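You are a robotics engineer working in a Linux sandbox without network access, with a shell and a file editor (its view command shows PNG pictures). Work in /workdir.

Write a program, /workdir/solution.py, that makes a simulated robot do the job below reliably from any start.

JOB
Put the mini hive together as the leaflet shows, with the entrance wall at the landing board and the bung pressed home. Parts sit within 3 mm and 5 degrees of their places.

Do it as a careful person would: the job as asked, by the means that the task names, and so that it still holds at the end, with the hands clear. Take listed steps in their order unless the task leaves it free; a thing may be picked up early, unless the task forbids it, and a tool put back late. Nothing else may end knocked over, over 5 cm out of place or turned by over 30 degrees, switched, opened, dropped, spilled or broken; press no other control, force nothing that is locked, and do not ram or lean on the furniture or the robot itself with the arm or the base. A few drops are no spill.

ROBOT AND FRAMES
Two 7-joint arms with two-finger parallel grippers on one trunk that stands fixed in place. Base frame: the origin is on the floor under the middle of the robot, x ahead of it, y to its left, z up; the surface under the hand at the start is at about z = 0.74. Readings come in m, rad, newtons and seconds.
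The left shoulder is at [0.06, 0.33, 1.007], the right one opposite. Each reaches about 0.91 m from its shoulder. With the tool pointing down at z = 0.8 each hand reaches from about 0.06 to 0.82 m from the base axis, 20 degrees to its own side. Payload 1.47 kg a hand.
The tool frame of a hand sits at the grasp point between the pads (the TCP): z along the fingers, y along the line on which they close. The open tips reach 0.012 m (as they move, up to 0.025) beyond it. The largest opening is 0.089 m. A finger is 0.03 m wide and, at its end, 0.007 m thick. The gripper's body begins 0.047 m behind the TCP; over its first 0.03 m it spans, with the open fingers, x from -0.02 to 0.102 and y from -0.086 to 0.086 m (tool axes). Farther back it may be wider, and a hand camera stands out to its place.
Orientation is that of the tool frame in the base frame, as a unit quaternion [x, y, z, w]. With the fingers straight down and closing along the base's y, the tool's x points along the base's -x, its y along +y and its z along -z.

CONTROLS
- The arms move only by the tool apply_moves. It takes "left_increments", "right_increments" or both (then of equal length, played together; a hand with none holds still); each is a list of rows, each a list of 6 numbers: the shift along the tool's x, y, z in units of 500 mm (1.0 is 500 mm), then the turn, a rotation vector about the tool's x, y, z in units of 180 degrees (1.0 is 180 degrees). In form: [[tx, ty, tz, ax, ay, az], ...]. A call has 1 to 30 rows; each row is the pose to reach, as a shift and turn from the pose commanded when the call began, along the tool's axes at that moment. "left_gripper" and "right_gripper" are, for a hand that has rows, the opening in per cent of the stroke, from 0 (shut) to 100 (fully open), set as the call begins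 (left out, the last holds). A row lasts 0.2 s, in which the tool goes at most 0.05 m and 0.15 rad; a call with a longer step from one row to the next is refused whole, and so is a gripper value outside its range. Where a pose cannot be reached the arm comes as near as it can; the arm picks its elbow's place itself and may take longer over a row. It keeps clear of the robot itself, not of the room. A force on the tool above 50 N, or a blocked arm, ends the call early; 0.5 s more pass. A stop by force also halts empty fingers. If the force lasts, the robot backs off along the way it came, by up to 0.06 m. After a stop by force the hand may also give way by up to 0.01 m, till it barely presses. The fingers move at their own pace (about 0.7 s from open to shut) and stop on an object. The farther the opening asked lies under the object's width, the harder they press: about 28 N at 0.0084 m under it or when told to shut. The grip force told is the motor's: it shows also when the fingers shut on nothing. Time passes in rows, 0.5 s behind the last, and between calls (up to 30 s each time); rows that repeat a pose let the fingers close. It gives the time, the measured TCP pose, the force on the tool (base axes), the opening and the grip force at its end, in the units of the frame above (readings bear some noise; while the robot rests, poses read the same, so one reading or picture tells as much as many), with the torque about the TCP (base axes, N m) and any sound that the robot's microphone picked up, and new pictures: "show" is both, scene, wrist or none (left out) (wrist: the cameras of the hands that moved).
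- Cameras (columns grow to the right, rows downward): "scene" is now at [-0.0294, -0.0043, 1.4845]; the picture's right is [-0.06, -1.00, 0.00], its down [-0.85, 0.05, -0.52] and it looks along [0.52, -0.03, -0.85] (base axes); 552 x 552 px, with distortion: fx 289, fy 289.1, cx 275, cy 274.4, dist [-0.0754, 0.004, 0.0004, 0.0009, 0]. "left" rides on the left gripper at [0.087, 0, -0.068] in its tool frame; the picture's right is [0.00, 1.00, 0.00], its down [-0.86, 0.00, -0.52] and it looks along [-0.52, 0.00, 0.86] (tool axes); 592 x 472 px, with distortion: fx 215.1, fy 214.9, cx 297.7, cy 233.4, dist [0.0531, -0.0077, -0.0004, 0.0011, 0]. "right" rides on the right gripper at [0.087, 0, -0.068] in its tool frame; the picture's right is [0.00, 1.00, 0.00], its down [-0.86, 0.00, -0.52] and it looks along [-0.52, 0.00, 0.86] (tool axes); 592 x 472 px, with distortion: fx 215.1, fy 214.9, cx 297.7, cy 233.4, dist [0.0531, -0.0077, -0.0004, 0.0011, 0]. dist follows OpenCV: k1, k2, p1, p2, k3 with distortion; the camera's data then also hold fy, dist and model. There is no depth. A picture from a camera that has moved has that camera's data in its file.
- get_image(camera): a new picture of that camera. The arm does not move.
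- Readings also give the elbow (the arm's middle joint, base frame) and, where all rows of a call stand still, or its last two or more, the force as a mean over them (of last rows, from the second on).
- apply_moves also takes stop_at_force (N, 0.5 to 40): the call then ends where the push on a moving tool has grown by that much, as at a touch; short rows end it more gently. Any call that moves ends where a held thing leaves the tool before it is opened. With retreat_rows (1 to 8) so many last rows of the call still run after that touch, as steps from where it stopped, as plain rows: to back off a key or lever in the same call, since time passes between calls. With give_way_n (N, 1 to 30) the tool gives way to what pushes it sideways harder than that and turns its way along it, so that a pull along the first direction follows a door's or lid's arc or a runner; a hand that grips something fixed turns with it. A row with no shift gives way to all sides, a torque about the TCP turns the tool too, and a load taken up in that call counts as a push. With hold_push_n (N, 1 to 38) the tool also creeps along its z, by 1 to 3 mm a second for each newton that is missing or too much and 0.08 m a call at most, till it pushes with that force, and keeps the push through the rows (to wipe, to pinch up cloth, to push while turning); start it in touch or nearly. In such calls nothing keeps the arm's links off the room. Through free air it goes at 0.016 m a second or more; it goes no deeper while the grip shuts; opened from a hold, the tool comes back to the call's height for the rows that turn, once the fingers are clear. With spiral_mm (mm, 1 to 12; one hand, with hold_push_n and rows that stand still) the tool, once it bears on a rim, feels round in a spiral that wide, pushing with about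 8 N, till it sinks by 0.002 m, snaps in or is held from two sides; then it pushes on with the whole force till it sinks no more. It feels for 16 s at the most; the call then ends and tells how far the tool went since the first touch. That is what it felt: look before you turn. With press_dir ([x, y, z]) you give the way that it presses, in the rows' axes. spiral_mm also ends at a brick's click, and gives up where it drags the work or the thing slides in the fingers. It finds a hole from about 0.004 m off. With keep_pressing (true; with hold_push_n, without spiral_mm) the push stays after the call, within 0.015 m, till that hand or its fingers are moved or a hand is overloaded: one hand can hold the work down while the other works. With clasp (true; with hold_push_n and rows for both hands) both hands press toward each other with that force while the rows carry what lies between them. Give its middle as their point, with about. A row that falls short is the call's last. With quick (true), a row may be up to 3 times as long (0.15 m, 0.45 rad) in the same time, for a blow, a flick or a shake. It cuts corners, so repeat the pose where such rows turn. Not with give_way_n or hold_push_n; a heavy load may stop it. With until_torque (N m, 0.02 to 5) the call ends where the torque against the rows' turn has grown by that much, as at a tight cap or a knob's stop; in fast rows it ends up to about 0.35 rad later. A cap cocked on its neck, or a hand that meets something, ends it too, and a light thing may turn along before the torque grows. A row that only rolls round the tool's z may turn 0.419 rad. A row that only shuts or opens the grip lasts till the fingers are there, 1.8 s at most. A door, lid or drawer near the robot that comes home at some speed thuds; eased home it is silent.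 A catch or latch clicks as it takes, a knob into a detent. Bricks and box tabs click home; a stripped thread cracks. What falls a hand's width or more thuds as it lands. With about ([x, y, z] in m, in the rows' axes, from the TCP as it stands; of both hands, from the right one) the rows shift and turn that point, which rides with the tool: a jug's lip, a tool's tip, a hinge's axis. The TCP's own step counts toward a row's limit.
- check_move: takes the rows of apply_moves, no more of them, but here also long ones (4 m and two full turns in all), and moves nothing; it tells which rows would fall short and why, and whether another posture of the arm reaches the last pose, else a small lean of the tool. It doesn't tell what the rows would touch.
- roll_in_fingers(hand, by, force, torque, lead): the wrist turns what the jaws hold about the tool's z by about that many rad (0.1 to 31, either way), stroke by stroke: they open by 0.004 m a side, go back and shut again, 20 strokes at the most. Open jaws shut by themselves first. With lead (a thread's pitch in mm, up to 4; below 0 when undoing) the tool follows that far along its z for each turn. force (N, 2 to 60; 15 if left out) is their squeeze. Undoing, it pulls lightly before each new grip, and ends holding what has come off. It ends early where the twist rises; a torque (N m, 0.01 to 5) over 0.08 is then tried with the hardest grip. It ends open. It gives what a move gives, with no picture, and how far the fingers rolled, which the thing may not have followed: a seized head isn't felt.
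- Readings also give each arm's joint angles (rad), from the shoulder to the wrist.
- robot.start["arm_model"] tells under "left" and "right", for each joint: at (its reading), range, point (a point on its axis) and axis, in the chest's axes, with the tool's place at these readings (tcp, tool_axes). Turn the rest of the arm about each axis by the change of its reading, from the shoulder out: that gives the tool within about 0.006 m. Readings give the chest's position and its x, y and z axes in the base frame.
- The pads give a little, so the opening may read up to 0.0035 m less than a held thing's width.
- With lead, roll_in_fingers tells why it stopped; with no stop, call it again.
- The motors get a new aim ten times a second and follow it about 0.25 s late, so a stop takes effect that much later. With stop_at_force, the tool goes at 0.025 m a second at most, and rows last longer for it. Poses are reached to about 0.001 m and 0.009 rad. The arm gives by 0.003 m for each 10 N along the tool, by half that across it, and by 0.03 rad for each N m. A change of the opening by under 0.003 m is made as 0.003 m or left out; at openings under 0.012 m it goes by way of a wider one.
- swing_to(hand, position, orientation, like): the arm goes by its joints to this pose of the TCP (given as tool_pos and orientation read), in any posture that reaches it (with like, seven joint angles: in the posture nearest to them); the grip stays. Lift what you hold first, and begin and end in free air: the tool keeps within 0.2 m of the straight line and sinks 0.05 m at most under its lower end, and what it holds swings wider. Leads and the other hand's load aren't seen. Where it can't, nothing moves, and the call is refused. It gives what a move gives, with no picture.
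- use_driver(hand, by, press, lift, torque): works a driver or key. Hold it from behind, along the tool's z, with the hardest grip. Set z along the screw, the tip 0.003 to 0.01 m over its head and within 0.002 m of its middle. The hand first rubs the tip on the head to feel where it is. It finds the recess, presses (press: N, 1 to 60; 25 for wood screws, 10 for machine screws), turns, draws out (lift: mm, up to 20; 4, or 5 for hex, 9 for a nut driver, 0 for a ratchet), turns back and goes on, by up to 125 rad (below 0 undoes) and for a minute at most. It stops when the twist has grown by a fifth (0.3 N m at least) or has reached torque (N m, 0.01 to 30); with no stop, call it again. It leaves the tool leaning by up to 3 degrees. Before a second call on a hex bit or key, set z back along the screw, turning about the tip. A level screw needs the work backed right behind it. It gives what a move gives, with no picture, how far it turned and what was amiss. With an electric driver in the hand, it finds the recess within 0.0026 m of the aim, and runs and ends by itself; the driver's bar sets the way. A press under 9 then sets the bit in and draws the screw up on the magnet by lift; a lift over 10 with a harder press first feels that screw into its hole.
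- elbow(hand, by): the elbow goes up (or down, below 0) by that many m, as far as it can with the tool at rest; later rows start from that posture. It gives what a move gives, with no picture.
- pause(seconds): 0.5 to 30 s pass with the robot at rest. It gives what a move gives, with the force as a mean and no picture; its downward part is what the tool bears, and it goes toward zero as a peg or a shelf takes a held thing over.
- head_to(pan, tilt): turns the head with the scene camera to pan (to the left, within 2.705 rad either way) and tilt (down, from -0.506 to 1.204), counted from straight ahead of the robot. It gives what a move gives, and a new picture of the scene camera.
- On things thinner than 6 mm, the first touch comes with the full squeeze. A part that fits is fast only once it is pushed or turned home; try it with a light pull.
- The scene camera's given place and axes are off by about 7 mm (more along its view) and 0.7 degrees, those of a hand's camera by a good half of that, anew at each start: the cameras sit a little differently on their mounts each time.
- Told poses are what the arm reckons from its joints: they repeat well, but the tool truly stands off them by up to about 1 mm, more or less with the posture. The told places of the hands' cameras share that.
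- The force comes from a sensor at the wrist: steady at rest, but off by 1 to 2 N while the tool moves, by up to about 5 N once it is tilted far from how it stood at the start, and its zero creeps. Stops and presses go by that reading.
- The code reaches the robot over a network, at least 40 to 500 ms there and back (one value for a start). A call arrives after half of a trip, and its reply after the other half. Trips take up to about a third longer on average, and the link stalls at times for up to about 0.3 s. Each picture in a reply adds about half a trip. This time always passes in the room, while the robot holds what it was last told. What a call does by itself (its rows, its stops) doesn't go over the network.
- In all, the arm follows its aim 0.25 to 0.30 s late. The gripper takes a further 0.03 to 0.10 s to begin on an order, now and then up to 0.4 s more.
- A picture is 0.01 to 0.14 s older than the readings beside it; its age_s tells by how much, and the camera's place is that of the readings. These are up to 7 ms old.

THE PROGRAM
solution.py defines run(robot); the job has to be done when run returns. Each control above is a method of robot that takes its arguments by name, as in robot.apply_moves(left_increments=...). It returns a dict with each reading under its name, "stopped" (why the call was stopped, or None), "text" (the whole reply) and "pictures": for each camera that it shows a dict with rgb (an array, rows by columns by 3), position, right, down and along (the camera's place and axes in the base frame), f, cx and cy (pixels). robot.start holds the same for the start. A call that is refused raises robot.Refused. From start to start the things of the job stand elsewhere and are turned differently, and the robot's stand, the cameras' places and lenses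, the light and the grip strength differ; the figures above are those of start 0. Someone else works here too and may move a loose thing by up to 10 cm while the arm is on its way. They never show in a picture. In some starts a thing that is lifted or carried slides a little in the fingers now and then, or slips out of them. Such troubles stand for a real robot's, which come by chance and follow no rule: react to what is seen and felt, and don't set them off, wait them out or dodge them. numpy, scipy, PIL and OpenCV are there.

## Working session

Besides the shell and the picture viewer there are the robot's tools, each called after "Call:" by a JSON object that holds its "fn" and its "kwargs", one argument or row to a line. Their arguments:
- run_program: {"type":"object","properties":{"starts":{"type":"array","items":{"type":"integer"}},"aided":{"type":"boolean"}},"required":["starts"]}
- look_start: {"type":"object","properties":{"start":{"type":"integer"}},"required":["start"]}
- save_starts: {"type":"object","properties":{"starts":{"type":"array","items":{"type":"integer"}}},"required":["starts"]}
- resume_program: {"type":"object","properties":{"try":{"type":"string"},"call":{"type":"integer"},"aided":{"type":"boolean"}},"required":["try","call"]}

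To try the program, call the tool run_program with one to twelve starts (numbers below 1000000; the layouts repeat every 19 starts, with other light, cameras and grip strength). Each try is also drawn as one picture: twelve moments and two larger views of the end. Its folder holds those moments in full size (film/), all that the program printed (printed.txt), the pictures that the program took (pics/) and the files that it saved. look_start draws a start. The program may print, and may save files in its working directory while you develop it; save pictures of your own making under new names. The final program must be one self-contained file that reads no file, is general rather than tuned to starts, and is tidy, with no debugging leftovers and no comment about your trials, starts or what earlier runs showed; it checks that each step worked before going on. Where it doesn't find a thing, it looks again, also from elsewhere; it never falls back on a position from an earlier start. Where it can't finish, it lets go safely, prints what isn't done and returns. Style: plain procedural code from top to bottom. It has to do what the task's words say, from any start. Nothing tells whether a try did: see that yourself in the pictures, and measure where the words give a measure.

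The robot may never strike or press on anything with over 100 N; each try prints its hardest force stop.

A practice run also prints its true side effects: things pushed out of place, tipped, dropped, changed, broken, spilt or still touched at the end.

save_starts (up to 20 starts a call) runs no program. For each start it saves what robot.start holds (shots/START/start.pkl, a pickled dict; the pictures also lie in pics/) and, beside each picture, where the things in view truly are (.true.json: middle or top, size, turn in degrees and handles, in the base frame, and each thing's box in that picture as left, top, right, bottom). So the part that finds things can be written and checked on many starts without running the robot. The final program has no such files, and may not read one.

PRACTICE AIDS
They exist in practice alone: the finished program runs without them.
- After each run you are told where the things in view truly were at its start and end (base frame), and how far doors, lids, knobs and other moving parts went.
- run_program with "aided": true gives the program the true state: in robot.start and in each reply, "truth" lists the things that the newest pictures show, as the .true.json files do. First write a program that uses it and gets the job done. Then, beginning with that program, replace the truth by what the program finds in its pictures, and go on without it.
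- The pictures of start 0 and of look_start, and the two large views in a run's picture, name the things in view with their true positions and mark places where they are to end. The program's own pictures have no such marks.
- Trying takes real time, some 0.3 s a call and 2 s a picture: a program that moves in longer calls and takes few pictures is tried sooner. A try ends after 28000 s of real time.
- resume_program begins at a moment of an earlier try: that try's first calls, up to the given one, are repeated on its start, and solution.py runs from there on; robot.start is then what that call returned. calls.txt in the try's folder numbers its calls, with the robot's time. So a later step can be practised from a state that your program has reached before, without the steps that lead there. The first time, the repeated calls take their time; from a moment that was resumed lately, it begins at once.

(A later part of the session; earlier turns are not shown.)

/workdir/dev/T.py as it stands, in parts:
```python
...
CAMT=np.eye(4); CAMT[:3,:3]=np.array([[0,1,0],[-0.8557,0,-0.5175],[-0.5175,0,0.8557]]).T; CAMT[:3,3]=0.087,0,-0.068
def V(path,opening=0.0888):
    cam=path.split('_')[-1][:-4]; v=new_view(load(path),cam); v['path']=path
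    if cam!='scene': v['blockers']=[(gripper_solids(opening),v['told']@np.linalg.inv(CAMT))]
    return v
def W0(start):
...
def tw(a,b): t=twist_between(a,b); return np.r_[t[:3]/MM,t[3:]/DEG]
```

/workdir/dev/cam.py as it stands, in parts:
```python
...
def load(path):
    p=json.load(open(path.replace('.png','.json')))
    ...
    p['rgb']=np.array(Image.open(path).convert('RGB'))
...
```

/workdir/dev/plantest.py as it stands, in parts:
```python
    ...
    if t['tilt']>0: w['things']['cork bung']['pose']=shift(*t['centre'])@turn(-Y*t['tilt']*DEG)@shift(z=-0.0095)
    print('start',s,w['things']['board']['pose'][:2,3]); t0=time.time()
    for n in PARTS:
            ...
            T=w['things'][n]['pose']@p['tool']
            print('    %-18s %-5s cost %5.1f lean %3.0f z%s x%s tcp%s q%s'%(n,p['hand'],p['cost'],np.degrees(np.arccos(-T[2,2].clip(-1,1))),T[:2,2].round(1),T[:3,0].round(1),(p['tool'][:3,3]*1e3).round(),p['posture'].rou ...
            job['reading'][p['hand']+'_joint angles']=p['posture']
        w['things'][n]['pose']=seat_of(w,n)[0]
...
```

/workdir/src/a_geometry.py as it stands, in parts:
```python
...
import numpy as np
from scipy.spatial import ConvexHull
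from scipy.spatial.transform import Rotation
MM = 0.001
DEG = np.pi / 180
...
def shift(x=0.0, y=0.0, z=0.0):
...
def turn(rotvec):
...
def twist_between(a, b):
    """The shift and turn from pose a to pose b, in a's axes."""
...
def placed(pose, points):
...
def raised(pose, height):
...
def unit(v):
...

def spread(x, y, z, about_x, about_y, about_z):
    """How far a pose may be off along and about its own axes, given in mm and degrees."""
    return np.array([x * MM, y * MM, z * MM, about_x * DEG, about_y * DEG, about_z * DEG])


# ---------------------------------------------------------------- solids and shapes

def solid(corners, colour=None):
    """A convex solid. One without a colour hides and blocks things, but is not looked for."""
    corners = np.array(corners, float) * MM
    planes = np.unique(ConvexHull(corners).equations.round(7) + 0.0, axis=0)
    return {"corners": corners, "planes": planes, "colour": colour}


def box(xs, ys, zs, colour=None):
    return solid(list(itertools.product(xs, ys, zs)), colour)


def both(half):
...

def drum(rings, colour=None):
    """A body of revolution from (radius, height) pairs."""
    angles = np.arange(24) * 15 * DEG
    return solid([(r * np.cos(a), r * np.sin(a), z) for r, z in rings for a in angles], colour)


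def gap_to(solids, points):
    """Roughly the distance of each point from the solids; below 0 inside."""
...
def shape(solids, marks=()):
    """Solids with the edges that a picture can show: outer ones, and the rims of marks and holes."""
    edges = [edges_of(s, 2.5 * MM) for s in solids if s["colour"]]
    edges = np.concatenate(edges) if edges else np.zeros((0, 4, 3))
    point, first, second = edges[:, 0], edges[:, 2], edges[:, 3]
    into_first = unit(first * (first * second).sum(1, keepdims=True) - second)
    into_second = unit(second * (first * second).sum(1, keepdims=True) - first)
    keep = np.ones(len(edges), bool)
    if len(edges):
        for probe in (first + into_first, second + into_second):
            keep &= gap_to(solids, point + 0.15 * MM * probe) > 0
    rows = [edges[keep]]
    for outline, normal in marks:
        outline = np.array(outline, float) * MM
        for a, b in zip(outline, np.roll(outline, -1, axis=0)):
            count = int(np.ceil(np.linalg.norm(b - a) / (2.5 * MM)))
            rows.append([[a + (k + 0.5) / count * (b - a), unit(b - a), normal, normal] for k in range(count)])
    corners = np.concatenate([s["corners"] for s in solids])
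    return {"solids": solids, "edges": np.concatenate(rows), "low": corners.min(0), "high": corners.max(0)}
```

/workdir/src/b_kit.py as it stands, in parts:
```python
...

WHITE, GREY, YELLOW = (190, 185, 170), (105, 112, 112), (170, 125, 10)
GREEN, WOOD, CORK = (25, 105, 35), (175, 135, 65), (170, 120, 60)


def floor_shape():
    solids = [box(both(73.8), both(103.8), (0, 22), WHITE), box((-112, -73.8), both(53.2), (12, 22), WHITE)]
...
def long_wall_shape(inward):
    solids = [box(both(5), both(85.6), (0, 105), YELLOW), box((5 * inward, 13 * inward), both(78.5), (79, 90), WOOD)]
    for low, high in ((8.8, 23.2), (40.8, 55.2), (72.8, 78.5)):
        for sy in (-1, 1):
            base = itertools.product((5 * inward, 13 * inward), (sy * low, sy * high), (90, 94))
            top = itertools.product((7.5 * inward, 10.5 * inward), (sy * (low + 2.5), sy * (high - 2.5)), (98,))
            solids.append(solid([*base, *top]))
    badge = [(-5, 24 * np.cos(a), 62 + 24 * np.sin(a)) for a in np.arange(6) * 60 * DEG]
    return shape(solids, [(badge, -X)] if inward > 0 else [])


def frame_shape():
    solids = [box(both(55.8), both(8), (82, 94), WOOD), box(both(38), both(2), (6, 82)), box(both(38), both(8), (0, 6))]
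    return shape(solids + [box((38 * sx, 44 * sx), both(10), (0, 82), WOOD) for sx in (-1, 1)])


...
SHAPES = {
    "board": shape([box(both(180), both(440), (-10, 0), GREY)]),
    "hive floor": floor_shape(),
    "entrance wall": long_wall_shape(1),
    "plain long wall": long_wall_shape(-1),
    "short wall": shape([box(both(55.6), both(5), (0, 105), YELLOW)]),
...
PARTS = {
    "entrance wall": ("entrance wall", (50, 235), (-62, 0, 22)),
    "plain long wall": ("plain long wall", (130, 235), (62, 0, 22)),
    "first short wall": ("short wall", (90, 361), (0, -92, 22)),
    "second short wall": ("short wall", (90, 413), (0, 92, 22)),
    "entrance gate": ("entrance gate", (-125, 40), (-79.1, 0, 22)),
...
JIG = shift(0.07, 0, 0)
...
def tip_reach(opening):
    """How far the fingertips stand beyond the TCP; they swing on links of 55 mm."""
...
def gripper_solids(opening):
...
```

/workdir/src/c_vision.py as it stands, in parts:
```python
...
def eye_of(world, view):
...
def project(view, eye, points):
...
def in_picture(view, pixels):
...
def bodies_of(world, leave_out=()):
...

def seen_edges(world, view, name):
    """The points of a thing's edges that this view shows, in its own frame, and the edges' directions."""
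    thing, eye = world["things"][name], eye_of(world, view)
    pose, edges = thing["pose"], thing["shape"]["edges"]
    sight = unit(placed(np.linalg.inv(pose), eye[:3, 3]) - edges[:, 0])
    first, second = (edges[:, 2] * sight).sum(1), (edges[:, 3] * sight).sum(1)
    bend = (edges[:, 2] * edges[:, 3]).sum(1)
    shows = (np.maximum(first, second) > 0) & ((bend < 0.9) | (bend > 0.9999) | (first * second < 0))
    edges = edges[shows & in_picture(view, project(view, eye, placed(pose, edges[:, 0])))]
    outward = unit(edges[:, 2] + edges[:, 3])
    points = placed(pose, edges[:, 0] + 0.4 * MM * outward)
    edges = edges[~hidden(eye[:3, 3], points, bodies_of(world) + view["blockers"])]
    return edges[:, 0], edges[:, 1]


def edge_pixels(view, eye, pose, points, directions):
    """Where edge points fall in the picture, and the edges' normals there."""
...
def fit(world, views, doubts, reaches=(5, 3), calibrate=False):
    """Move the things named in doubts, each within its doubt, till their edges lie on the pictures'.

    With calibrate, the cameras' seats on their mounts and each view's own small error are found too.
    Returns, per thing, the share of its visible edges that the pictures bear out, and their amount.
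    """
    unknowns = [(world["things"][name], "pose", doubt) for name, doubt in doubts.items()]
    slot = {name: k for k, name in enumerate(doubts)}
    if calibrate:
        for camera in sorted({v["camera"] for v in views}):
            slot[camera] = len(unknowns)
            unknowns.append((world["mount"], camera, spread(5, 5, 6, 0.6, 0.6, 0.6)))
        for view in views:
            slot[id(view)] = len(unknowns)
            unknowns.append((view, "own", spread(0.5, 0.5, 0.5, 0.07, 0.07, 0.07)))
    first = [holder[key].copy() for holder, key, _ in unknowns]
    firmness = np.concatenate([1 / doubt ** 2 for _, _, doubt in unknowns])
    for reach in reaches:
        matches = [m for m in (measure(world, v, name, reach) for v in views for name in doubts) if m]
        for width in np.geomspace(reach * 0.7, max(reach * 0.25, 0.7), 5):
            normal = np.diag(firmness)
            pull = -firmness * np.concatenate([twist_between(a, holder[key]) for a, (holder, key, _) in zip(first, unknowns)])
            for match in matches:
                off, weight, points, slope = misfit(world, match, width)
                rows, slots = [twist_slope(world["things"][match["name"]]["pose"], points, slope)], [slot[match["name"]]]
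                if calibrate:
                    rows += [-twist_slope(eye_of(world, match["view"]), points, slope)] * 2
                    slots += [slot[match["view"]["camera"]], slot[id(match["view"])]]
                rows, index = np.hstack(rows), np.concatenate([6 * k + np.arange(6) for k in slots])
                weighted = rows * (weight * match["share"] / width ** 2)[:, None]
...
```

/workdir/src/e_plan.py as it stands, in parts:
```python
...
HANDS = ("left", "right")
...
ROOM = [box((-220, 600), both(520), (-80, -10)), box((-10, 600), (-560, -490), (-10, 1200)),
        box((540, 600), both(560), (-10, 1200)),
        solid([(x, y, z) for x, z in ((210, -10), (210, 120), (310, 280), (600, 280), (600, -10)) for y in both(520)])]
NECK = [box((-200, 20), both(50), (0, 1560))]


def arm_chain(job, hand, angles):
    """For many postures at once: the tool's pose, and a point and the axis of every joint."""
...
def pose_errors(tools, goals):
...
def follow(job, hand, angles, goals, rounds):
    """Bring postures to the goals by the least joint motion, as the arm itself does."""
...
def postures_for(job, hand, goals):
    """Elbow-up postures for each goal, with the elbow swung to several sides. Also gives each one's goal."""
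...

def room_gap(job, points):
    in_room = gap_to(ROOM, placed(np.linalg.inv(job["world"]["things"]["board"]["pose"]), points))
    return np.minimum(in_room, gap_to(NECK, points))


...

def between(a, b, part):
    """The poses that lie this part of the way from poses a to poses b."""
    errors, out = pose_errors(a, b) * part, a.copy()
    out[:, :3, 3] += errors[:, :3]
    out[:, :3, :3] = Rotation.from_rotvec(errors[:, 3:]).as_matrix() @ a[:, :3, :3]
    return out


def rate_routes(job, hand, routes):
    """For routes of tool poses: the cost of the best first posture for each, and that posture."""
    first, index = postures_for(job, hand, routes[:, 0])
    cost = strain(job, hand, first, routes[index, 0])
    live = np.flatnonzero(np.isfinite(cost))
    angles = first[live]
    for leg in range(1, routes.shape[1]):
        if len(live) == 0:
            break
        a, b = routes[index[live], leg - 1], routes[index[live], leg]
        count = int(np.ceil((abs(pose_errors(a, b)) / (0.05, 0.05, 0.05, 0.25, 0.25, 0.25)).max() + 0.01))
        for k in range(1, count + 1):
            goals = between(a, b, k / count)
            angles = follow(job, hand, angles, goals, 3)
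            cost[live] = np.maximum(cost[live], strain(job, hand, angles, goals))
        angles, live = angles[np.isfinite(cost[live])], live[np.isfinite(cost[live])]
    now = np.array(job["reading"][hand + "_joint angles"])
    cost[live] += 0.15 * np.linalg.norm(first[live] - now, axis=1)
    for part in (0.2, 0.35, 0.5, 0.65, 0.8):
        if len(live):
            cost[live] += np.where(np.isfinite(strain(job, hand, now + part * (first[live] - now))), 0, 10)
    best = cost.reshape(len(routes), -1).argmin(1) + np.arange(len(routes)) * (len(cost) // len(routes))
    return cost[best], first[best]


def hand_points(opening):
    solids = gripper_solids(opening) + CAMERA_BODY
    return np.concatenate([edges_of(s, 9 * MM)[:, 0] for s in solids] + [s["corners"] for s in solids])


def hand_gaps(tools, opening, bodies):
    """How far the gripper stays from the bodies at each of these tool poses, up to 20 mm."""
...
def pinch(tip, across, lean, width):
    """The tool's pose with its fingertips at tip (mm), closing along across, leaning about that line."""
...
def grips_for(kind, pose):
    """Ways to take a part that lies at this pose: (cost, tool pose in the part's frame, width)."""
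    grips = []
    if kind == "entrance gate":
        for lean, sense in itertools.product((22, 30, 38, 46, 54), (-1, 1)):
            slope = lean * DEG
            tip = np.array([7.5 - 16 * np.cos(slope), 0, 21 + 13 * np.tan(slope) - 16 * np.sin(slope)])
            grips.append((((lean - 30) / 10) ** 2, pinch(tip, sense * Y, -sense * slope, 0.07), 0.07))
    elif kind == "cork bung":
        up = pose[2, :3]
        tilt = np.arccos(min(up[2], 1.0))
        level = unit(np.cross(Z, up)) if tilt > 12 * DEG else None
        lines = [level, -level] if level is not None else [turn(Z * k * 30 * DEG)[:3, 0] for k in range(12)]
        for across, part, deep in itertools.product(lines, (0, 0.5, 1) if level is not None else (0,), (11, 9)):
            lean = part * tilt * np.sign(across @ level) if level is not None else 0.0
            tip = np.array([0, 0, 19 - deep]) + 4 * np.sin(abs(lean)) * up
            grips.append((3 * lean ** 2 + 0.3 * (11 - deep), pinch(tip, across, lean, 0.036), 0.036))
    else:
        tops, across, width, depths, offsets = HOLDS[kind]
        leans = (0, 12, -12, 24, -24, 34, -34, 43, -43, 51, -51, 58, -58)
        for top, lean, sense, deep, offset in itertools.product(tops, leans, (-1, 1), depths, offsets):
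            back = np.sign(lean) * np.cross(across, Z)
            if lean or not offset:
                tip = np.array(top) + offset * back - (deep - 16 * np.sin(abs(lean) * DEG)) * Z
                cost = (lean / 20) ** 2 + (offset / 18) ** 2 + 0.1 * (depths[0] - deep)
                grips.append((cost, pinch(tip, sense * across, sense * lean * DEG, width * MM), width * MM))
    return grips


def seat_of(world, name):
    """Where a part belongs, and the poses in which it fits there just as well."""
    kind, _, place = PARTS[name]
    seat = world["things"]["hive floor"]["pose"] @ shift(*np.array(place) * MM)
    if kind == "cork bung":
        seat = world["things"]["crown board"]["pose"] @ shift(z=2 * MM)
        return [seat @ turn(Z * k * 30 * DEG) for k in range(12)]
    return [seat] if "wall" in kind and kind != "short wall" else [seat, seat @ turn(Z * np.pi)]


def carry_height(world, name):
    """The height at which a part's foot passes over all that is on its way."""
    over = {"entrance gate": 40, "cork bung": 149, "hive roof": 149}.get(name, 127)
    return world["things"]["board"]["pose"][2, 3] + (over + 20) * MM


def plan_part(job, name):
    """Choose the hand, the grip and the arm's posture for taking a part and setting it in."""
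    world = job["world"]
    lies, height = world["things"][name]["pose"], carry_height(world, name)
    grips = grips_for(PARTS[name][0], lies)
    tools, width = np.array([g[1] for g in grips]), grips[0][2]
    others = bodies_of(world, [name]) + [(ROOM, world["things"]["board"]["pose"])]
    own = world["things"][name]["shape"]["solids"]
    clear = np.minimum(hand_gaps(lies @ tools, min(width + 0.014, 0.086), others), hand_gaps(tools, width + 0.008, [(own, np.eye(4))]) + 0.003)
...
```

```bash
cd /workdir; python3 - <<'E'
import re
p='src/a_geometry.py'; s=open(p).read()
old=s[s.index('def spread('):s.index('# ---------------------------------------------------------------- solids and shapes')]
new='''def doubt(mm, degrees, pivot=np.eye(4)):
    """How far a pose may be off along and about the axes of a pivot on it, as an inverse covariance."""
    back = pivot[:3, :3].T
    lever = np.block([[back, back @ np.cross(np.eye(3), pivot[:3, 3]).T], [np.zeros((3, 3)), back]])
    sizes = np.r_[np.broadcast_to(mm, 3) * MM, np.broadcast_to(degrees, 3) * DEG]
    return lever.T @ np.diag(1 / sizes ** 2) @ lever


'''
s=s.replace(old,new).replace('from scipy.spatial import ConvexHull','from scipy.linalg import block_diag\nfrom scipy.spatial import ConvexHull')
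s=s.replace('''def solid(corners, colour=None):
    """A convex solid. One without a colour hides and blocks things, but is not looked for."""''','''def solid(corners, plain=False):
    """A convex solid. A plain one hides and blocks things, but its edges are not looked for."""''').replace('"colour": colour}','"plain": plain}')
s=s.replace('zs, colour=None)','zs, plain=False)').replace('zs)), colour)','zs)), plain)').replace('drum(rings, colour=None)','drum(rings)').replace('for a in angles], colour)','for a in angles])').replace('if s["colour"]]','if not s["plain"]]')
open(p,'w').write(s)
p='src/b_kit.py'; s=open(p).read()
s=s.replace('''WHITE, GREY, YELLOW = (190, 185, 170), (105, 112, 112), (170, 125, 10)
GREEN, WOOD, CORK = (25, 105, 35), (175, 135, 65), (170, 120, 60)


''','')
s=s.replace('solid([*base, *top])','solid([*base, *top], plain=True)').replace('both(2), (6, 82)), box(both(38), both(8), (0, 6))]','both(2), (6, 82), plain=True),\n              box(both(38), both(8), (0, 6), plain=True)]')
s=re.sub(r', (WHITE|GREY|YELLOW|GREEN|WOOD|CORK)\)',')',s)
open(p,'w').write(s)
p='src/c_vision.py'; s=open(p).read()
s=s.replace('"pose", doubt) for name, doubt in doubts.items()','"pose", firm) for name, firm in doubts.items()')
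s=s.replace('spread(5, 5, 6, 0.6, 0.6, 0.6)','doubt(5, 0.6)').replace('spread(0.5, 0.5, 0.5, 0.07, 0.07, 0.07)','doubt(0.5, 0.07)')
s=s.replace('np.concatenate([1 / doubt ** 2 for _, _, doubt in unknowns])','block_diag(*[firm for _, _, firm in unknowns])').replace('normal = np.diag(firmness)','normal = firmness.copy()').replace('pull = -firmness * np','pull = -firmness @ np')
open(p,'w').write(s)
E
cat > src/d_search.py <<'E'
# ---------------------------------------------------------------- searching

def edge_maps(view, tolerance):
    """For eight directions: how much more clearly than usual an edge runs within tolerance pixels."""
    image = cv2.GaussianBlur(np.sqrt(view["image"] + 4), (0, 0), 0.9)
    right, down = (cv2.Sobel(image, cv2.CV_32F, dx, 1 - dx, scale=1 / 8) for dx in (1, 0))
    steps = [np.linalg.norm(right * np.cos(a) + down * np.sin(a), axis=2) for a in np.arange(8) * np.pi / 8]
    disc = cv2.getStructuringElement(cv2.MORPH_ELLIPSE, (2 * tolerance + 1,) * 2)
    maps = []
    for k in range(8):
        clear = (steps[k] - 2 * steps[k - 4]).clip(0).astype(np.float32)
        near = cv2.GaussianBlur(cv2.dilate(clear / (clear + 0.15), disc), (0, 0), 0.6 * tolerance)
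        maps.append((near - cv2.blur(near, (41, 41))) * view["inside"])
    return np.array(maps)


def grid(reach_x, reach_y, step):
    xs, ys = (np.arange(-(r // step), r // step + 1) * step for r in (reach_x, reach_y))
    return np.array([(x, y, 0) for x in xs for y in ys])


def likely_poses(world, views, name, poses, shifts, tolerance, count):
    """Among all these poses under all these shifts, the few that the pictures' edges bear out best."""
    trial = {"mount": world["mount"], "things": {name: dict(world["things"][name])}}
    scores = np.zeros((len(poses), len(shifts)))
    for view in views:
        maps, eye = edge_maps(view, tolerance), eye_of(world, view)
        for k, pose in enumerate(poses):
            trial["things"][name]["pose"] = pose
            points, directions = seen_edges(trial, view, name, anywhere=True)
            thinned = np.linspace(0, len(points) - 1, min(len(points), 160)).astype(int)
            points, directions = points[thinned], directions[thinned]
            _, normals, length = edge_pixels(view, eye, pose, points, directions)
            turned = np.rint(np.arctan2(normals[:, 1], normals[:, 0]) * 8 / np.pi).astype(int) % 8
            pixels = np.rint(project(view, eye, placed(pose, points) + shifts[:, None]).clip(0, np.array(maps.shape[:0:-1]) - 1))
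            found = maps[turned, pixels[..., 1].astype(int), pixels[..., 0].astype(int)]
            scores[k] += found @ length.clip(0, 2) / max(length.clip(0, 2).sum(), 1e-6)
    best = []
    for flat in np.argsort(-scores, axis=None)[:400]:
        k, m = np.unravel_index(flat, scores.shape)
        pose = shift(*shifts[m]) @ poses[k]
        if all((abs(twist_between(other, pose)) > np.repeat((0.012, 0.25), 3)).any() for other in best):
            best.append(pose)
        if len(best) == count:
            break
    return best


def search(world, views, name, poses, shifts, firm, tolerance=2, count=4):
    """Put a thing at the pose that fits the pictures best; returns how well it fits, as fit does."""
    thing, results = world["things"][name], []
    for pose in likely_poses(world, views, name, poses, shifts, tolerance, count):
        thing["pose"] = pose
        results.append((fit(world, views, {name: firm}, (2 * tolerance + 1, 3))[name], thing["pose"]))
    rating, thing["pose"] = max(results, key=lambda r: r[0][0] * r[0][1] / (r[0][1] + 15))
    return rating


def packed_kit():
    """The work board with the hive floor and the parts in their holders, as one shape."""
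    members = [(SHAPES["board"], np.eye(4)), (SHAPES["hive floor"], JIG)]
    members += [(SHAPES[kind], shift(*np.array(holder) * MM)) for kind, holder, _ in PARTS.values() if holder]
    solids = [solid(placed(pose, s["corners"]) / MM) for member, pose in members for s in member["solids"]]
    edges = np.concatenate([member["edges"] + np.outer((1, 0, 0, 0), pose[:3, 3]) for member, pose in members])
    return {"solids": solids, "edges": edges}
E
python3 - <<'E'
p='/workdir/src/c_vision.py'; s=open(p).read()
s=s.replace('''def seen_edges(world, view, name):
    """The points of a thing's edges that this view shows, in its own frame, and the edges' directions."""''','''def seen_edges(world, view, name, anywhere=False):
    """The points of a thing's edges that this view shows, in its own frame, and the edges' directions.

    With anywhere, the picture's border and the fingers before the camera do not count.
    """''')
s=s.replace('''    edges = edges[shows & in_picture(view, project(view, eye, placed(pose, edges[:, 0])))]''','''    edges = edges[shows & (anywhere | in_picture(view, project(view, eye, placed(pose, edges[:, 0]))))]''')
s=s.replace('bodies_of(world) + view["blockers"])]','bodies_of(world) + ([] if anywhere else view["blockers"]))]')
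open(p,'w').write(s)
E
cd dev; cat > t_kit.py <<'E'
from T import *
K=packed_kit()
for s in range(19):
    v=V(f'/workdir/shots/{s}/pics/000_scene.png'); tr=W0(s)['things']['board']['pose']
    w={'mount':{'scene':np.eye(4)},'things':{'kit':{'shape':K}}}
    t0=time.time()
    poses=[shift(0.5,-0.05,0.75)@turn(Z*a*DEG) for a in range(-24,25,3)]
    L=likely_poses(w,[v],'kit',poses,grid(0.24,0.32,0.008),2,4); t1=time.time(); out=[]
    for p in L:
        w['things']['kit']['pose']=p; r=fit(w,[v],{'kit':doubt(10,(1,1,3))},(5,3))['kit']
        out.append('%s q%.2f'%(tw(tr,w['things']['kit']['pose'])[[0,1,2,5]].round(),r[0]))
    print(s,'%.1f %.1f'%(t1-t0,time.time()-t1),*out)
E
python3 t_kit.py
```

```text
0 2.5 0.6 [ 2. -2.  2.  1.] q0.73 [ 7. -1.  1.  2.] q0.60 [-15.  -4.   3.  -3.] q0.51 [-15.  12.   3.  -3.] q0.49
1 2.3 0.7 [-4. -5.  9. -0.] q0.79 [-15.  -3.   5.  -1.] q0.55 [11. -2.  6.  2.] q0.48 [-2. 53.  5.  0.] q0.55
2 2.5 0.7 [-9.  4. -5.  0.] q0.77 [-25.  -1.  -2.  -3.] q0.51 [-13.  16.   3.  -0.] q0.64 [-1.  6. -2.  2.] q0.61
3 2.7 0.8 [ 7. -2. 14.  0.] q0.78 [-1. -4.  5. -2.] q0.49 [ 8. 54.  7.  0.] q0.50 [ 10. -57.   9.   0.] q0.55
4 2.7 0.6 [ 4. -4.  1.  1.] q0.73 [-11.  -6.   2.  -1.] q0.54 [ 8. -2. -0.  2.] q0.63 [-29. -10.   4.  -3.] q0.49
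5 2.5 0.5 [-2. -9.  5. -1.] q0.78 [-13. -12.   7.  -3.] q0.61 [ 3. -7.  4.  0.] q0.66 [ 1. 48.  3. -1.] q0.65
6 2.4 0.6 [ 8.  6. -0.  0.] q0.79 [-7.  2.  0. -2.] q0.54 [18.  8.  4.  2.] q0.51 [ 8. 62. -0.  0.] q0.60
7 2.2 0.6 [ 1. -0. -1.  0.] q0.77 [ 1.  0. -1.  0.] q0.77 [-21.  -6.   3.  -3.] q0.53 [-0. 16. -1. -1.] q0.59
8 2.4 0.5 [18. -7.  6. -1.] q0.79 [ 6. -9.  8. -2.] q0.59 [29. -6.  4.  0.] q0.55 [ 22. -20.  -1.  -0.] q0.63
9 2.4 0.6 [-1. -8. -3. -0.] q0.81 [-17.  -9.   4.  -2.] q0.58 [ 15. -10.  -7.   2.] q0.53 [-4. 45.  3. -1.] q0.62
10 2.2 0.6 [ 7.  2. -5. -0.] q0.77 [-11.  -2.  -2.  -3.] q0.58 [11.  4. -5.  2.] q0.65 [-27.  -2.   3.  -3.] q0.51
11 2.6 0.8 [-6. 10. -8. -0.] q0.77 [-24.   9.  -3.  -2.] q0.52 [-1. 12. -1.  2.] q0.52 [ -8. -47.  -5.  -0.] q0.59
12 2.6 0.6 [  5.  -7. -11.  -0.] q0.76 [-14.  -9.  -4.  -2.] q0.54 [ 6. -8.  3.  2.] q0.51 [-10.   4.   4.  -3.] q0.52
13 2.7 0.6 [17. -4. -8.  1.] q0.79 [21. -2. -5.  2.] q0.62 [-5. -4.  1. -2.] q0.52 [ 15. -61.  -4.   0.] q0.59
14 2.4 0.6 [-8. 11.  7.  0.] q0.78 [-6. 12.  6.  1.] q0.70 [-27.   7.   7.  -3.] q0.54 [-4. 28.  0. -1.] q0.61
15 2.1 0.5 [-10.  -6.   5.  -0.] q0.75 [-13.  -7.   7.  -0.] q0.71 [ 3. -2.  6.  2.] q0.52 [-32.  -9.   6.  -3.] q0.48
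16 2.0 0.6 [ -5.  12. -11.   1.] q0.77 [ -0.  15. -10.   2.] q0.63 [-24.   9.  -3.  -2.] q0.54 [-37.   9.  -1.  -2.] q0.52
17 2.1 0.5 [-10.  13. -14.   1.] q0.81 [-8. 13. -5.  2.] q0.61 [-30.  10.  -5.  -2.] q0.53 [-42.  10.  -3.  -2.] q0.53
18 2.2 0.5 [11. -5.  4. -0.] q0.77 [ -8. -10.   7.  -3.] q0.52 [15. -4.  2.  0.] q0.69 [  5. -62.   5.  -0.] q0.64
```

```bash
cd /workdir/dev; python3 - <<'E'
from T import *
v=V('/workdir/runs/004_start0/pics/009_left.png'); tool=v['told']@np.linalg.inv(CAMT)
M=np.load('cal0L.npy'); print(M.shape)
w={'mount':{'left':M if M.shape==(4,4) else np.eye(4)},'things':{'g':{'shape':shape(gripper_solids(0.0888)),'pose':tool}}}
v['blockers']=[]
im=(255*(v['image']/255)**0.4).astype(np.uint8); s=5
I=Image.fromarray(im).resize((592*s,472*s),Image.BICUBIC); d=ImageDraw.Draw(I)
P,_=seen_edges(w,v,'g'); uv=(project(v,eye_of(w,v),placed(tool,P))+0.5)*s
for x,y in uv: d.ellipse([x-2,y-2,x+2,y+2],fill=(0,255,255))
I.crop((120*s,270*s,480*s,450*s)).rotate(180).save('/tmp/a.png')
E
```

```text
(6,)
```

View /tmp/a.png

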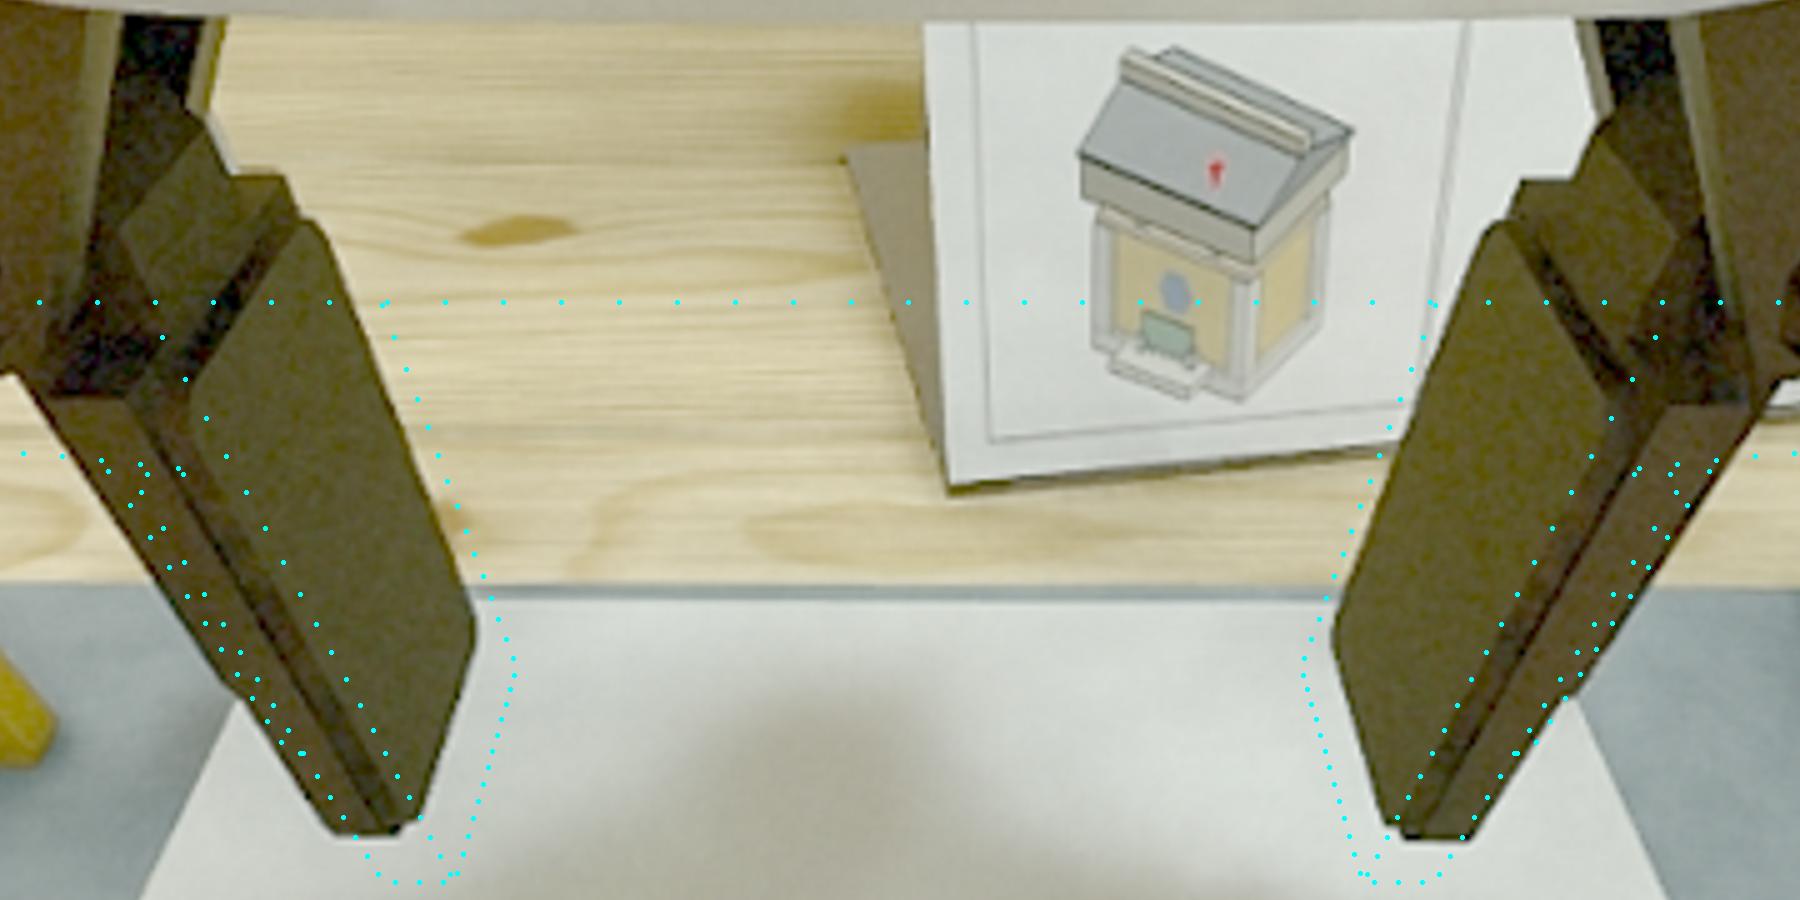

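```bash
cd /workdir; python3 - <<'E'
p='src/e_plan.py'; s=open(p).read()
s=s.replace('''NECK = [box((-200, 20), both(50), (0, 1560))]
''','''NECK = [box((-200, 20), both(50), (0, 1560))]
KIT_SPACE = [box((-160, 180), (-410, 430), (0, 130))]
TRAVEL_HEIGHT = 0.22
''')
old=s[s.index('def room_gap('):s.index('def between(')]
new='''def on_board(job, points):
    return placed(np.linalg.inv(job["world"]["things"]["board"]["pose"]), points)


def room_gap(job, points):
    return np.minimum(gap_to(ROOM, on_board(job, points)), gap_to(NECK, points))


def strain(job, hand, angles, goals=None):
    """How awkward each posture is: near a joint's end, stretched, with a low elbow or close to the room.

    With goals, the tool has to be there; without, it has to be well above the kit.
    """
    tools, points, axes = arm_chain(job, hand, angles)
    ranges = np.array(job["arms"][hand]["range"])
    play = np.minimum(angles - ranges[:, 0], ranges[:, 1] - angles).min(1)
    elbow, wrist = points[:, 3], points[:, 5]
    bend = wrist + axes[:, 4] * ((elbow - wrist) * axes[:, 4]).sum(1, keepdims=True)
    links = np.stack([elbow, wrist] + [bend + k * (wrist - bend) for k in (0.1, 0.3, 0.5, 0.75)], 1)
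    gap = np.minimum(room_gap(job, links), gap_to(KIT_SPACE, on_board(job, links))).min(1) - 0.06
    body = np.stack([tools[:, :3] @ (x, 0, z, 1) for x, z in ((0.09, -0.08), (0, -0.1), (0, -0.17), (0, 0))], 1)
    cost = ((0.5 - play).clip(0) / 0.25) ** 2 + ((1.15 - angles[:, 3]).clip(0) / 0.2) ** 2
    cost += ((0.08 - gap).clip(0) / 0.04) ** 2 + ((points[:, 0, 2] + 0.15 - elbow[:, 2]).clip(0) / 0.1) ** 2
    barred = (play < 0.12) | (angles[:, 3] < 0.55) | (gap < 0.015) | (room_gap(job, body[:, :3]).min(1) < 0.04)
    if goals is None:
        barred |= np.minimum(room_gap(job, body), gap_to(KIT_SPACE, on_board(job, body))).min(1) < 0.05
    else:
        barred |= abs(pose_errors(tools, goals)).max(1) > 0.002
    return np.where(barred, np.inf, cost)


'''
s=s.replace(old,new)
old=s[s.index('def rate_routes('):s.index('def hand_points(')]
new='''def rehearse(job, hand, angles, cost, starts, ends):
    """Follow straight legs in thought; gives the postures at their ends and the worst strain so far."""
    angles, cost, live = angles.copy(), cost.copy(), np.isfinite(cost)
    if live.any():
        count = int((abs(pose_errors(starts[live], ends[live])) / np.repeat((0.05, 0.2), 3)).max()) + 1
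        for k in range(1, count + 1):
            goals = between(starts[live], ends[live], k / count)
            angles[live] = follow(job, hand, angles[live], goals, 4)
            cost[live] = np.maximum(cost[live], strain(job, hand, angles[live], goals))
    return angles, cost


def best_route(job, hand, routes, extra):
    """Of routes of tool poses with extra costs: the best one's cost, its index and its first posture.

    The posture is None where the tool can glide straight to the route's beginning.
    """
    now, count = np.array(job["reading"][hand + "_joint angles"]), len(routes)
    here = np.tile(arm_chain(job, hand, now[None])[0], (count, 1, 1))
    glided, glide_cost = rehearse(job, hand, np.tile(now, (count, 1)), np.zeros(count), here, routes[:, 0])
    swung, index = postures_for(job, hand, routes[:, 0])
    swing_cost = strain(job, hand, swung, routes[index, 0])
    for part in np.arange(0.1, 1, 0.1):
        swing_cost[np.isinf(strain(job, hand, now + part * (swung - now)))] = np.inf
    first, cost, index = np.r_[glided, swung], np.r_[glide_cost, swing_cost], np.r_[np.arange(count), index]
    angles = first
    for leg in range(1, routes.shape[1]):
        angles, cost = rehearse(job, hand, angles, cost, routes[index, leg - 1], routes[index, leg])
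    cost += np.asarray(extra)[index] + 0.15 * np.linalg.norm(first - now, axis=1) + 0.5 * (np.arange(len(first)) >= count)
    best = cost.argmin()
    return cost[best], index[best], first[best] if best >= count else None


'''
s=s.replace(old,new)
old=s[s.index('def plan_part('):]
new='''def at_least(world, pose, height):
    """The pose, raised if need be to this height over the board."""
    return raised(pose, max(world["things"]["board"]["pose"][2, 3] + height - pose[2, 3], 0))


def plan_part(job, name):
    """Choose the hand, the grip and the arm's posture for taking a part and setting it in."""
    world = job["world"]
    lies, height = world["things"][name]["pose"], carry_height(name)
    grips = grips_for(PARTS[name][0], lies)
    tools, width = np.array([g[1] for g in grips]), grips[0][2]
    others = bodies_of(world, [name]) + [(ROOM, world["things"]["board"]["pose"])]
    own = [(world["things"][name]["shape"]["solids"], np.eye(4))]
    clear = np.minimum(hand_gaps(lies @ tools, min(width + 0.014, 0.086), others), hand_gaps(tools, width + 0.008, own) + 0.003)
    options = []
    for seat in seats_of(world, name):
        swivel = np.linalg.norm(twist_between(lies, seat)[3:])
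        if swivel < 100 * DEG:
            gaps = np.minimum(clear, hand_gaps(seat @ tools, width, others))
            for (cost, tool, _), gap in zip(grips, gaps):
                if gap > 0.0005:
                    route = [at_least(world, lies @ tool, TRAVEL_HEIGHT), lies @ tool, at_least(world, lies, height) @ tool,
                             at_least(world, seat, height) @ tool, seat @ tool, at_least(world, seat @ tool, TRAVEL_HEIGHT)]
                    options.append((cost + swivel ** 2 + ((0.008 - gap).clip(0) / 0.004) ** 2, tool, seat, route))
    plans = []
    for hand in HANDS if options else ():
        cost, k, posture = best_route(job, hand, np.array([o[3] for o in options]), [o[0] for o in options])
        plans.append({"cost": cost, "hand": hand, "posture": posture, "tool": options[k][1], "width": width,
                      "swivel": np.linalg.inv(seats_of(world, name)[0]) @ options[k][2], "entry": options[k][3][0]})
    return min((p for p in plans if np.isfinite(p["cost"])), key=lambda p: p["cost"], default=None)


'''
s=s.replace(old,new).replace('def seat_of(','def seats_of(')
old=s[s.index('def carry_height('):s.index('def at_least(')]
s=s.replace(old,'''def carry_height(name):
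    """The height over the board at which a part's foot clears all that is on its way."""
    return {"entrance gate": 0.06, "cork bung": 0.169, "hive roof": 0.169}.get(name, 0.147)


''')
s=s.replace('58, -58)','58, -58, 65, -65)')
open(p,'w').write(s)
p='dev/plantest.py'; s=open(p).read()
s=s.replace('seat_of','seats_of').replace("job['reading'][p['hand']+'_joint angles']=p['posture']","""h=p['hand']; q=np.array(job['reading'][h+'_joint angles'])[None] if p['posture'] is None else p['posture'][None]
            seat=seats_of(w,n)[0]@p['swivel']; q,_=rehearse(job,h,q,np.zeros(1),arm_chain(job,h,q)[0],at_least(w,seat@p['tool'],0.22)[None]); job['reading'][h+'_joint angles']=q[0]""").replace("p['posture'].round(1)","p['posture'] if p['posture'] is None else p['posture'].round(1)")
s=s.replace("    print('start'","    for k,pp in (('crown board',0),):pass\n    print('start'")
open(p,'w').write(s)
E
cd dev; python3 plantest.py 0 14
```

```text
start 0 [ 0.42 -0.05]
    entrance wall      left  cost   0.3 lean   0 z[0. 0.] x[ 0. -1.  0.] tcp[ 4.  0. 94.] qNone
    plain long wall    left  cost   0.2 lean   0 z[0. 0.] x[ 0. -1.  0.] tcp[-4.  0. 94.] qNone
    first short wall   left  cost   0.4 lean   0 z[0. 0.] x[1. 0. 0.] tcp[ 0.  0. 96.] qNone
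    second short wall  left  cost   0.7 lean   0 z[0. 0.] x[1. 0. 0.] tcp[ 0.  0. 96.] qNone
    entrance gate      left  cost   1.6 lean  30 z[0.5 0. ] x[0.9 0.  0.5] tcp[-16.   0.  36.] qNone
    first wax frame    left  cost   3.7 lean   0 z[0. 0.] x[1. 0. 0.] tcp[  0.   0. 106.] qNone
    second wax frame   left  cost   2.6 lean  12 z[-0.2  0. ] x[ 1.   0.  -0.2] tcp[  5.   0. 109.] qNone
    third wax frame    right cost   2.1 lean   0 z[0. 0.] x[-1.  0.  0.] tcp[  0.   0. 106.] qNone
    fourth wax frame   right cost   2.1 lean   0 z[0. 0.] x[-1.  0.  0.] tcp[  0.   0. 106.] qNone
    frame feeder       right cost   3.0 lean   0 z[0. 0.] x[-1.  0.  0.] tcp[  0.   0. 108.] qNone
    crown board        left  cost   1.6 lean   0 z[0. 0.] x[1.  0.1 0. ] tcp[  0. -50.  34.] q[ 1.   0.7  0.3  1.1 -0.2  1.4  1.4]
    cork bung NONE
    hive roof          right cost   0.5 lean   0 z[0. 0.] x[0. 1. 0.] tcp[ 0.  0. 92.] qNone
13.036145210266113
start 14 [ 0.62 -0.1 ]
    entrance wall      left  cost   2.1 lean  24 z[ 0.  -0.4] x[ 0.  -0.9  0.4] tcp[ 4. 10. 98.] qNone
    plain long wall    left  cost  22.4 lean  58 z[ 0.  -0.8] x[ 0.  -0.5  0.8] tcp[ -4.  46. 103.] q[-0.3  1.   0.5  1.   0.6  1.3 -1.7]
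    first short wall   left  cost   8.3 lean  43 z[0.7 0. ] x[0.7 0.  0.7] tcp[-17.   0. 100.] qNone
    second short wall  left  cost   1.8 lean  12 z[0.2 0. ] x[1.  0.  0.2] tcp[-20.   0.  99.] qNone
    entrance gate      right cost   1.3 lean  30 z[0.5 0. ] x[-0.9  0.  -0.5] tcp[-16.   0.  36.] qNone
    first wax frame    left  cost   4.4 lean  24 z[0.4 0. ] x[0.9 0.  0.4] tcp[-10.   0. 110.] qNone
    second wax frame   left  cost   4.1 lean  24 z[0.4 0. ] x[0.9 0.  0.4] tcp[-10.   0. 110.] qNone
    third wax frame    right cost   4.1 lean  24 z[0.4 0. ] x[-0.9  0.  -0.4] tcp[-10.   0. 110.] q[ 0.8  0.6  0.2  1.3 -0.5  1.1 -2. ]
    fourth wax frame   right cost   2.9 lean  12 z[0.2 0. ] x[-1.   0.  -0.2] tcp[ -5.   0. 109.] q[ 0.4  0.6  0.7  1.3 -0.6  1.2 -2. ]
    frame feeder       right cost   3.2 lean  12 z[0.2 0. ] x[-1.   0.  -0.2] tcp[ -5.   0. 111.] qNone
    crown board        right cost   1.5 lean  12 z[0.2 0. ] x[1.  0.  0.2] tcp[ -5. -50.  37.] qNone
    cork bung          right cost   3.7 lean   0 z[0. 0.] x[ 1.  -0.3  0. ] tcp[ 0.  0. 34.] qNone
    hive roof          right cost   3.9 lean  12 z[0.  0.2] x[ 0.  -1.  -0.2] tcp[ 0. -5. 95.] qNone
13.054124116897583
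```

```bash
cd /workdir; python3 - <<'E'
p='src/e_plan.py'; s=open(p).read()
old=s[s.index('    if kind == "entrance gate":\n        for lean'):s.index('    else:\n        tops, across')]
new='''    if kind == "entrance gate":
        for lean in np.array((16, 22, 30, 38, 46)) * DEG:
            tip = np.array([7.5 - 16 * np.cos(lean), 0, 21 + 13 * np.tan(lean) - 16 * np.sin(lean)])
            grips.append(((lean / DEG - 26) ** 2 / 100, pinch(tip, Y, -lean, 0.07), 0.07))
    elif kind == "cork bung":
        tilt = np.arccos(min(pose[2, 2], 1.0))
        if tilt < 12 * DEG:
            for k, deep in itertools.product(range(12), (11, 9)):
                grips.append((0.3 * (11 - deep), pinch((19 - deep) * Z, turn(Z * k * 30 * DEG)[:3, 0], 0, 0.036), 0.036))
        else:
            level = unit(np.cross(Z, pose[2, :3]))
            for sense, lean, deep in itertools.product((-1, 1), np.linspace(0, tilt, 5), (11, 9)):
                uphill = -turn(level * lean)[:3, :3] @ np.cross(level, Z)
                tip = (19 - deep + 5 * np.sin(lean)) * Z + (11 * uphill if lean else 0)
                grips.append((3 * lean ** 2 + 0.3 * (11 - deep), pinch(tip, sense * level, sense * lean, 0.036), 0.036))
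'''
s=s.replace(old,new)
open(p,'w').write(s)
E
cd dev; python3 - <<'E'
from T import *
p=turn(-Y*55*DEG)
for c,t,w in grips_for('cork bung',p)[:10:2]:
    print((t@[16e-3,0,tip_reach(w),1])[:3]*1e3,(t@[-16e-3,0,tip_reach(w),1])[:3]*1e3,(p@t)[:3,2])
for c,t,w in grips_for('entrance gate',p): print(t[:3,0],t[:3,2])
E
(python3 plantest.py 0 1 3 4 5 6 7 8 9 10 > /tmp/p1.txt &  python3 plantest.py 2 11 12 13 14 15 16 17 18 > /tmp/p2.txt; wait); cat /tmp/p1.txt /tmp/p2.txt | awk '/start/ || /NONE/ || /bung/ {print; next} /cost/ {for(i=1;i<=NF;i++) if($i=="cost" && $(i+1)>6) print}' | cut -c1-150
```

```text
[16.  0.  8.] [-16.   0.   8.] [ 0.82  0.   -0.57]
[4.86 0.   8.  ] [-26.23   0.    15.61] [ 0.66  0.   -0.75]
[4.44 0.   8.  ] [-23.95   0.    22.78] [ 0.46  0.   -0.89]
[3.76 0.   8.  ] [-20.3   0.   29.1] [ 0.24  0.   -0.97]
[2.87 0.   8.  ] [-15.49   0.    34.21] [-0.  0. -1.]
[-0.96  0.   -0.28] [ 0.28  0.   -0.96]
[-0.93  0.   -0.37] [ 0.37  0.   -0.93]
[-0.87  0.   -0.5 ] [ 0.5   0.   -0.87]
[-0.79  0.   -0.62] [ 0.62  0.   -0.79]
[-0.69  0.   -0.72] [ 0.72  0.   -0.69]
start 0 [ 0.42 -0.05]
    cork bung          left  cost   5.2 lean  14 z[0.2 0. ] x[1.  0.  0.2] tcp[ 8.  0. 39.] q[ 0.6  0.2  0.8  1.8 -0.4  1.1  1.6]
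start 1 [ 0.42 -0.2 ]
    cork bung          left  cost   7.3 lean   0 z[0. 0.] x[ 0.4 -0.9  0. ] tcp[ 0.  0. 34.] qNone
start 3 [ 0.42 -0.2 ]
    cork bung          right cost   3.1 lean   0 z[0. 0.] x[ 1.  -0.3  0. ] tcp[ 0.  0. 34.] qNone
start 4 [ 0.57 -0.15]
    plain long wall    right cost   6.5 lean  43 z[0.  0.7] x[0.  0.7 0.7] tcp[ -4. -17.  98.] q[-0.1  1.   0.9  1.  -0.   1.  -1.2]
    first short wall   right cost   7.4 lean  43 z[0.7 0. ] x[0.7 0.  0.7] tcp[-17.   0. 100.] qNone
    cork bung          right cost   1.7 lean   0 z[0. 0.] x[ 0.8 -0.5  0. ] tcp[ 0.  0. 34.] qNone
start 5 [ 0.57 -0.1 ]
    plain long wall    left  cost   6.9 lean  43 z[ 0.  -0.7] x[ 0.  -0.7  0.7] tcp[-4. 17. 98.] qNone
    cork bung          right cost   1.8 lean   0 z[0. 0.] x[0.9 0.4 0. ] tcp[ 0.  0. 34.] qNone
start 6 [ 0.42 -0.2 ]
    cork bung          right cost   4.4 lean   0 z[0. 0.] x[0.9 0.4 0. ] tcp[ 0.  0. 34.] q[ 0.7 -1.1 -0.6  2.7 -0.5  1.5  0.1]
start 7 [ 0.52 -0.2 ]
    cork bung          right cost   4.6 lean   0 z[0. 0.] x[0.3 0.9 0. ] tcp[ 0.  0. 34.] qNone
start 8 [ 0.47 -0.15]
    cork bung          right cost   1.9 lean   0 z[0. 0.] x[ 1.  -0.3  0. ] tcp[ 0.  0. 34.] qNone
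start 9 [ 0.47 -0.2 ]
    cork bung NONE
start 10 [ 0.57 -0.2 ]
    cork bung          right cost   4.1 lean   7 z[0.1 0. ] x[1.  0.  0.1] tcp[-2.  0. 38.] qNone
start 2 [ 0.47 -0.05]
    cork bung          left  cost   2.1 lean   0 z[0. 0.] x[-0.8 -0.6  0. ] tcp[ 0.  0. 34.] qNone
start 11 [ 0.52 -0.1 ]
    cork bung          right cost   2.4 lean   0 z[0. 0.] x[ 0.7 -0.7  0. ] tcp[ 0.  0. 34.] qNone
start 12 [ 0.47 -0.2 ]
    cork bung          right cost   2.0 lean   0 z[0. 0.] x[ 1.  -0.1  0. ] tcp[ 0.  0. 34.] qNone
start 13 [ 0.42 -0.2 ]
    cork bung          left  cost   7.4 lean   0 z[0. 0.] x[ 0.4 -0.9  0. ] tcp[ 0.  0. 34.] qNone
start 14 [ 0.62 -0.1 ]
    plain long wall    left  cost  22.4 lean  58 z[ 0.  -0.8] x[ 0.  -0.5  0.8] tcp[ -4.  46. 103.] q[-0.3  1.   0.5  1.   0.6  1.3 -1.7]
    first short wall   left  cost   8.3 lean  43 z[0.7 0. ] x[0.7 0.  0.7] tcp[-17.   0. 100.] qNone
    cork bung          right cost   3.7 lean   0 z[0. 0.] x[ 1.  -0.3  0. ] tcp[ 0.  0. 34.] qNone
start 15 [ 0.47 -0.15]
    cork bung          right cost   1.8 lean   0 z[0. 0.] x[0.6 0.8 0. ] tcp[ 0.  0. 34.] qNone
start 16 [ 0.52 -0.15]
    cork bung          right cost   5.2 lean   9 z[0.2 0. ] x[1.  0.  0.2] tcp[ 1.  0. 39.] q[ 1.2 -1.1 -0.6  2.7 -0.7  1.3  1. ]
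start 17 [ 0.47 -0.15]
    cork bung          right cost   1.9 lean   0 z[0. 0.] x[ 0.9 -0.5  0. ] tcp[ 0.  0. 34.] qNone
start 18 [ 0.57 -0.1 ]
    plain long wall    left  cost   7.2 lean  43 z[ 0.  -0.7] x[ 0.  -0.7  0.7] tcp[-4. 17. 98.] qNone
    cork bung          right cost   1.8 lean   0 z[0. 0.] x[1.  0.1 0. ] tcp[ 0.  0. 34.] qNone
```

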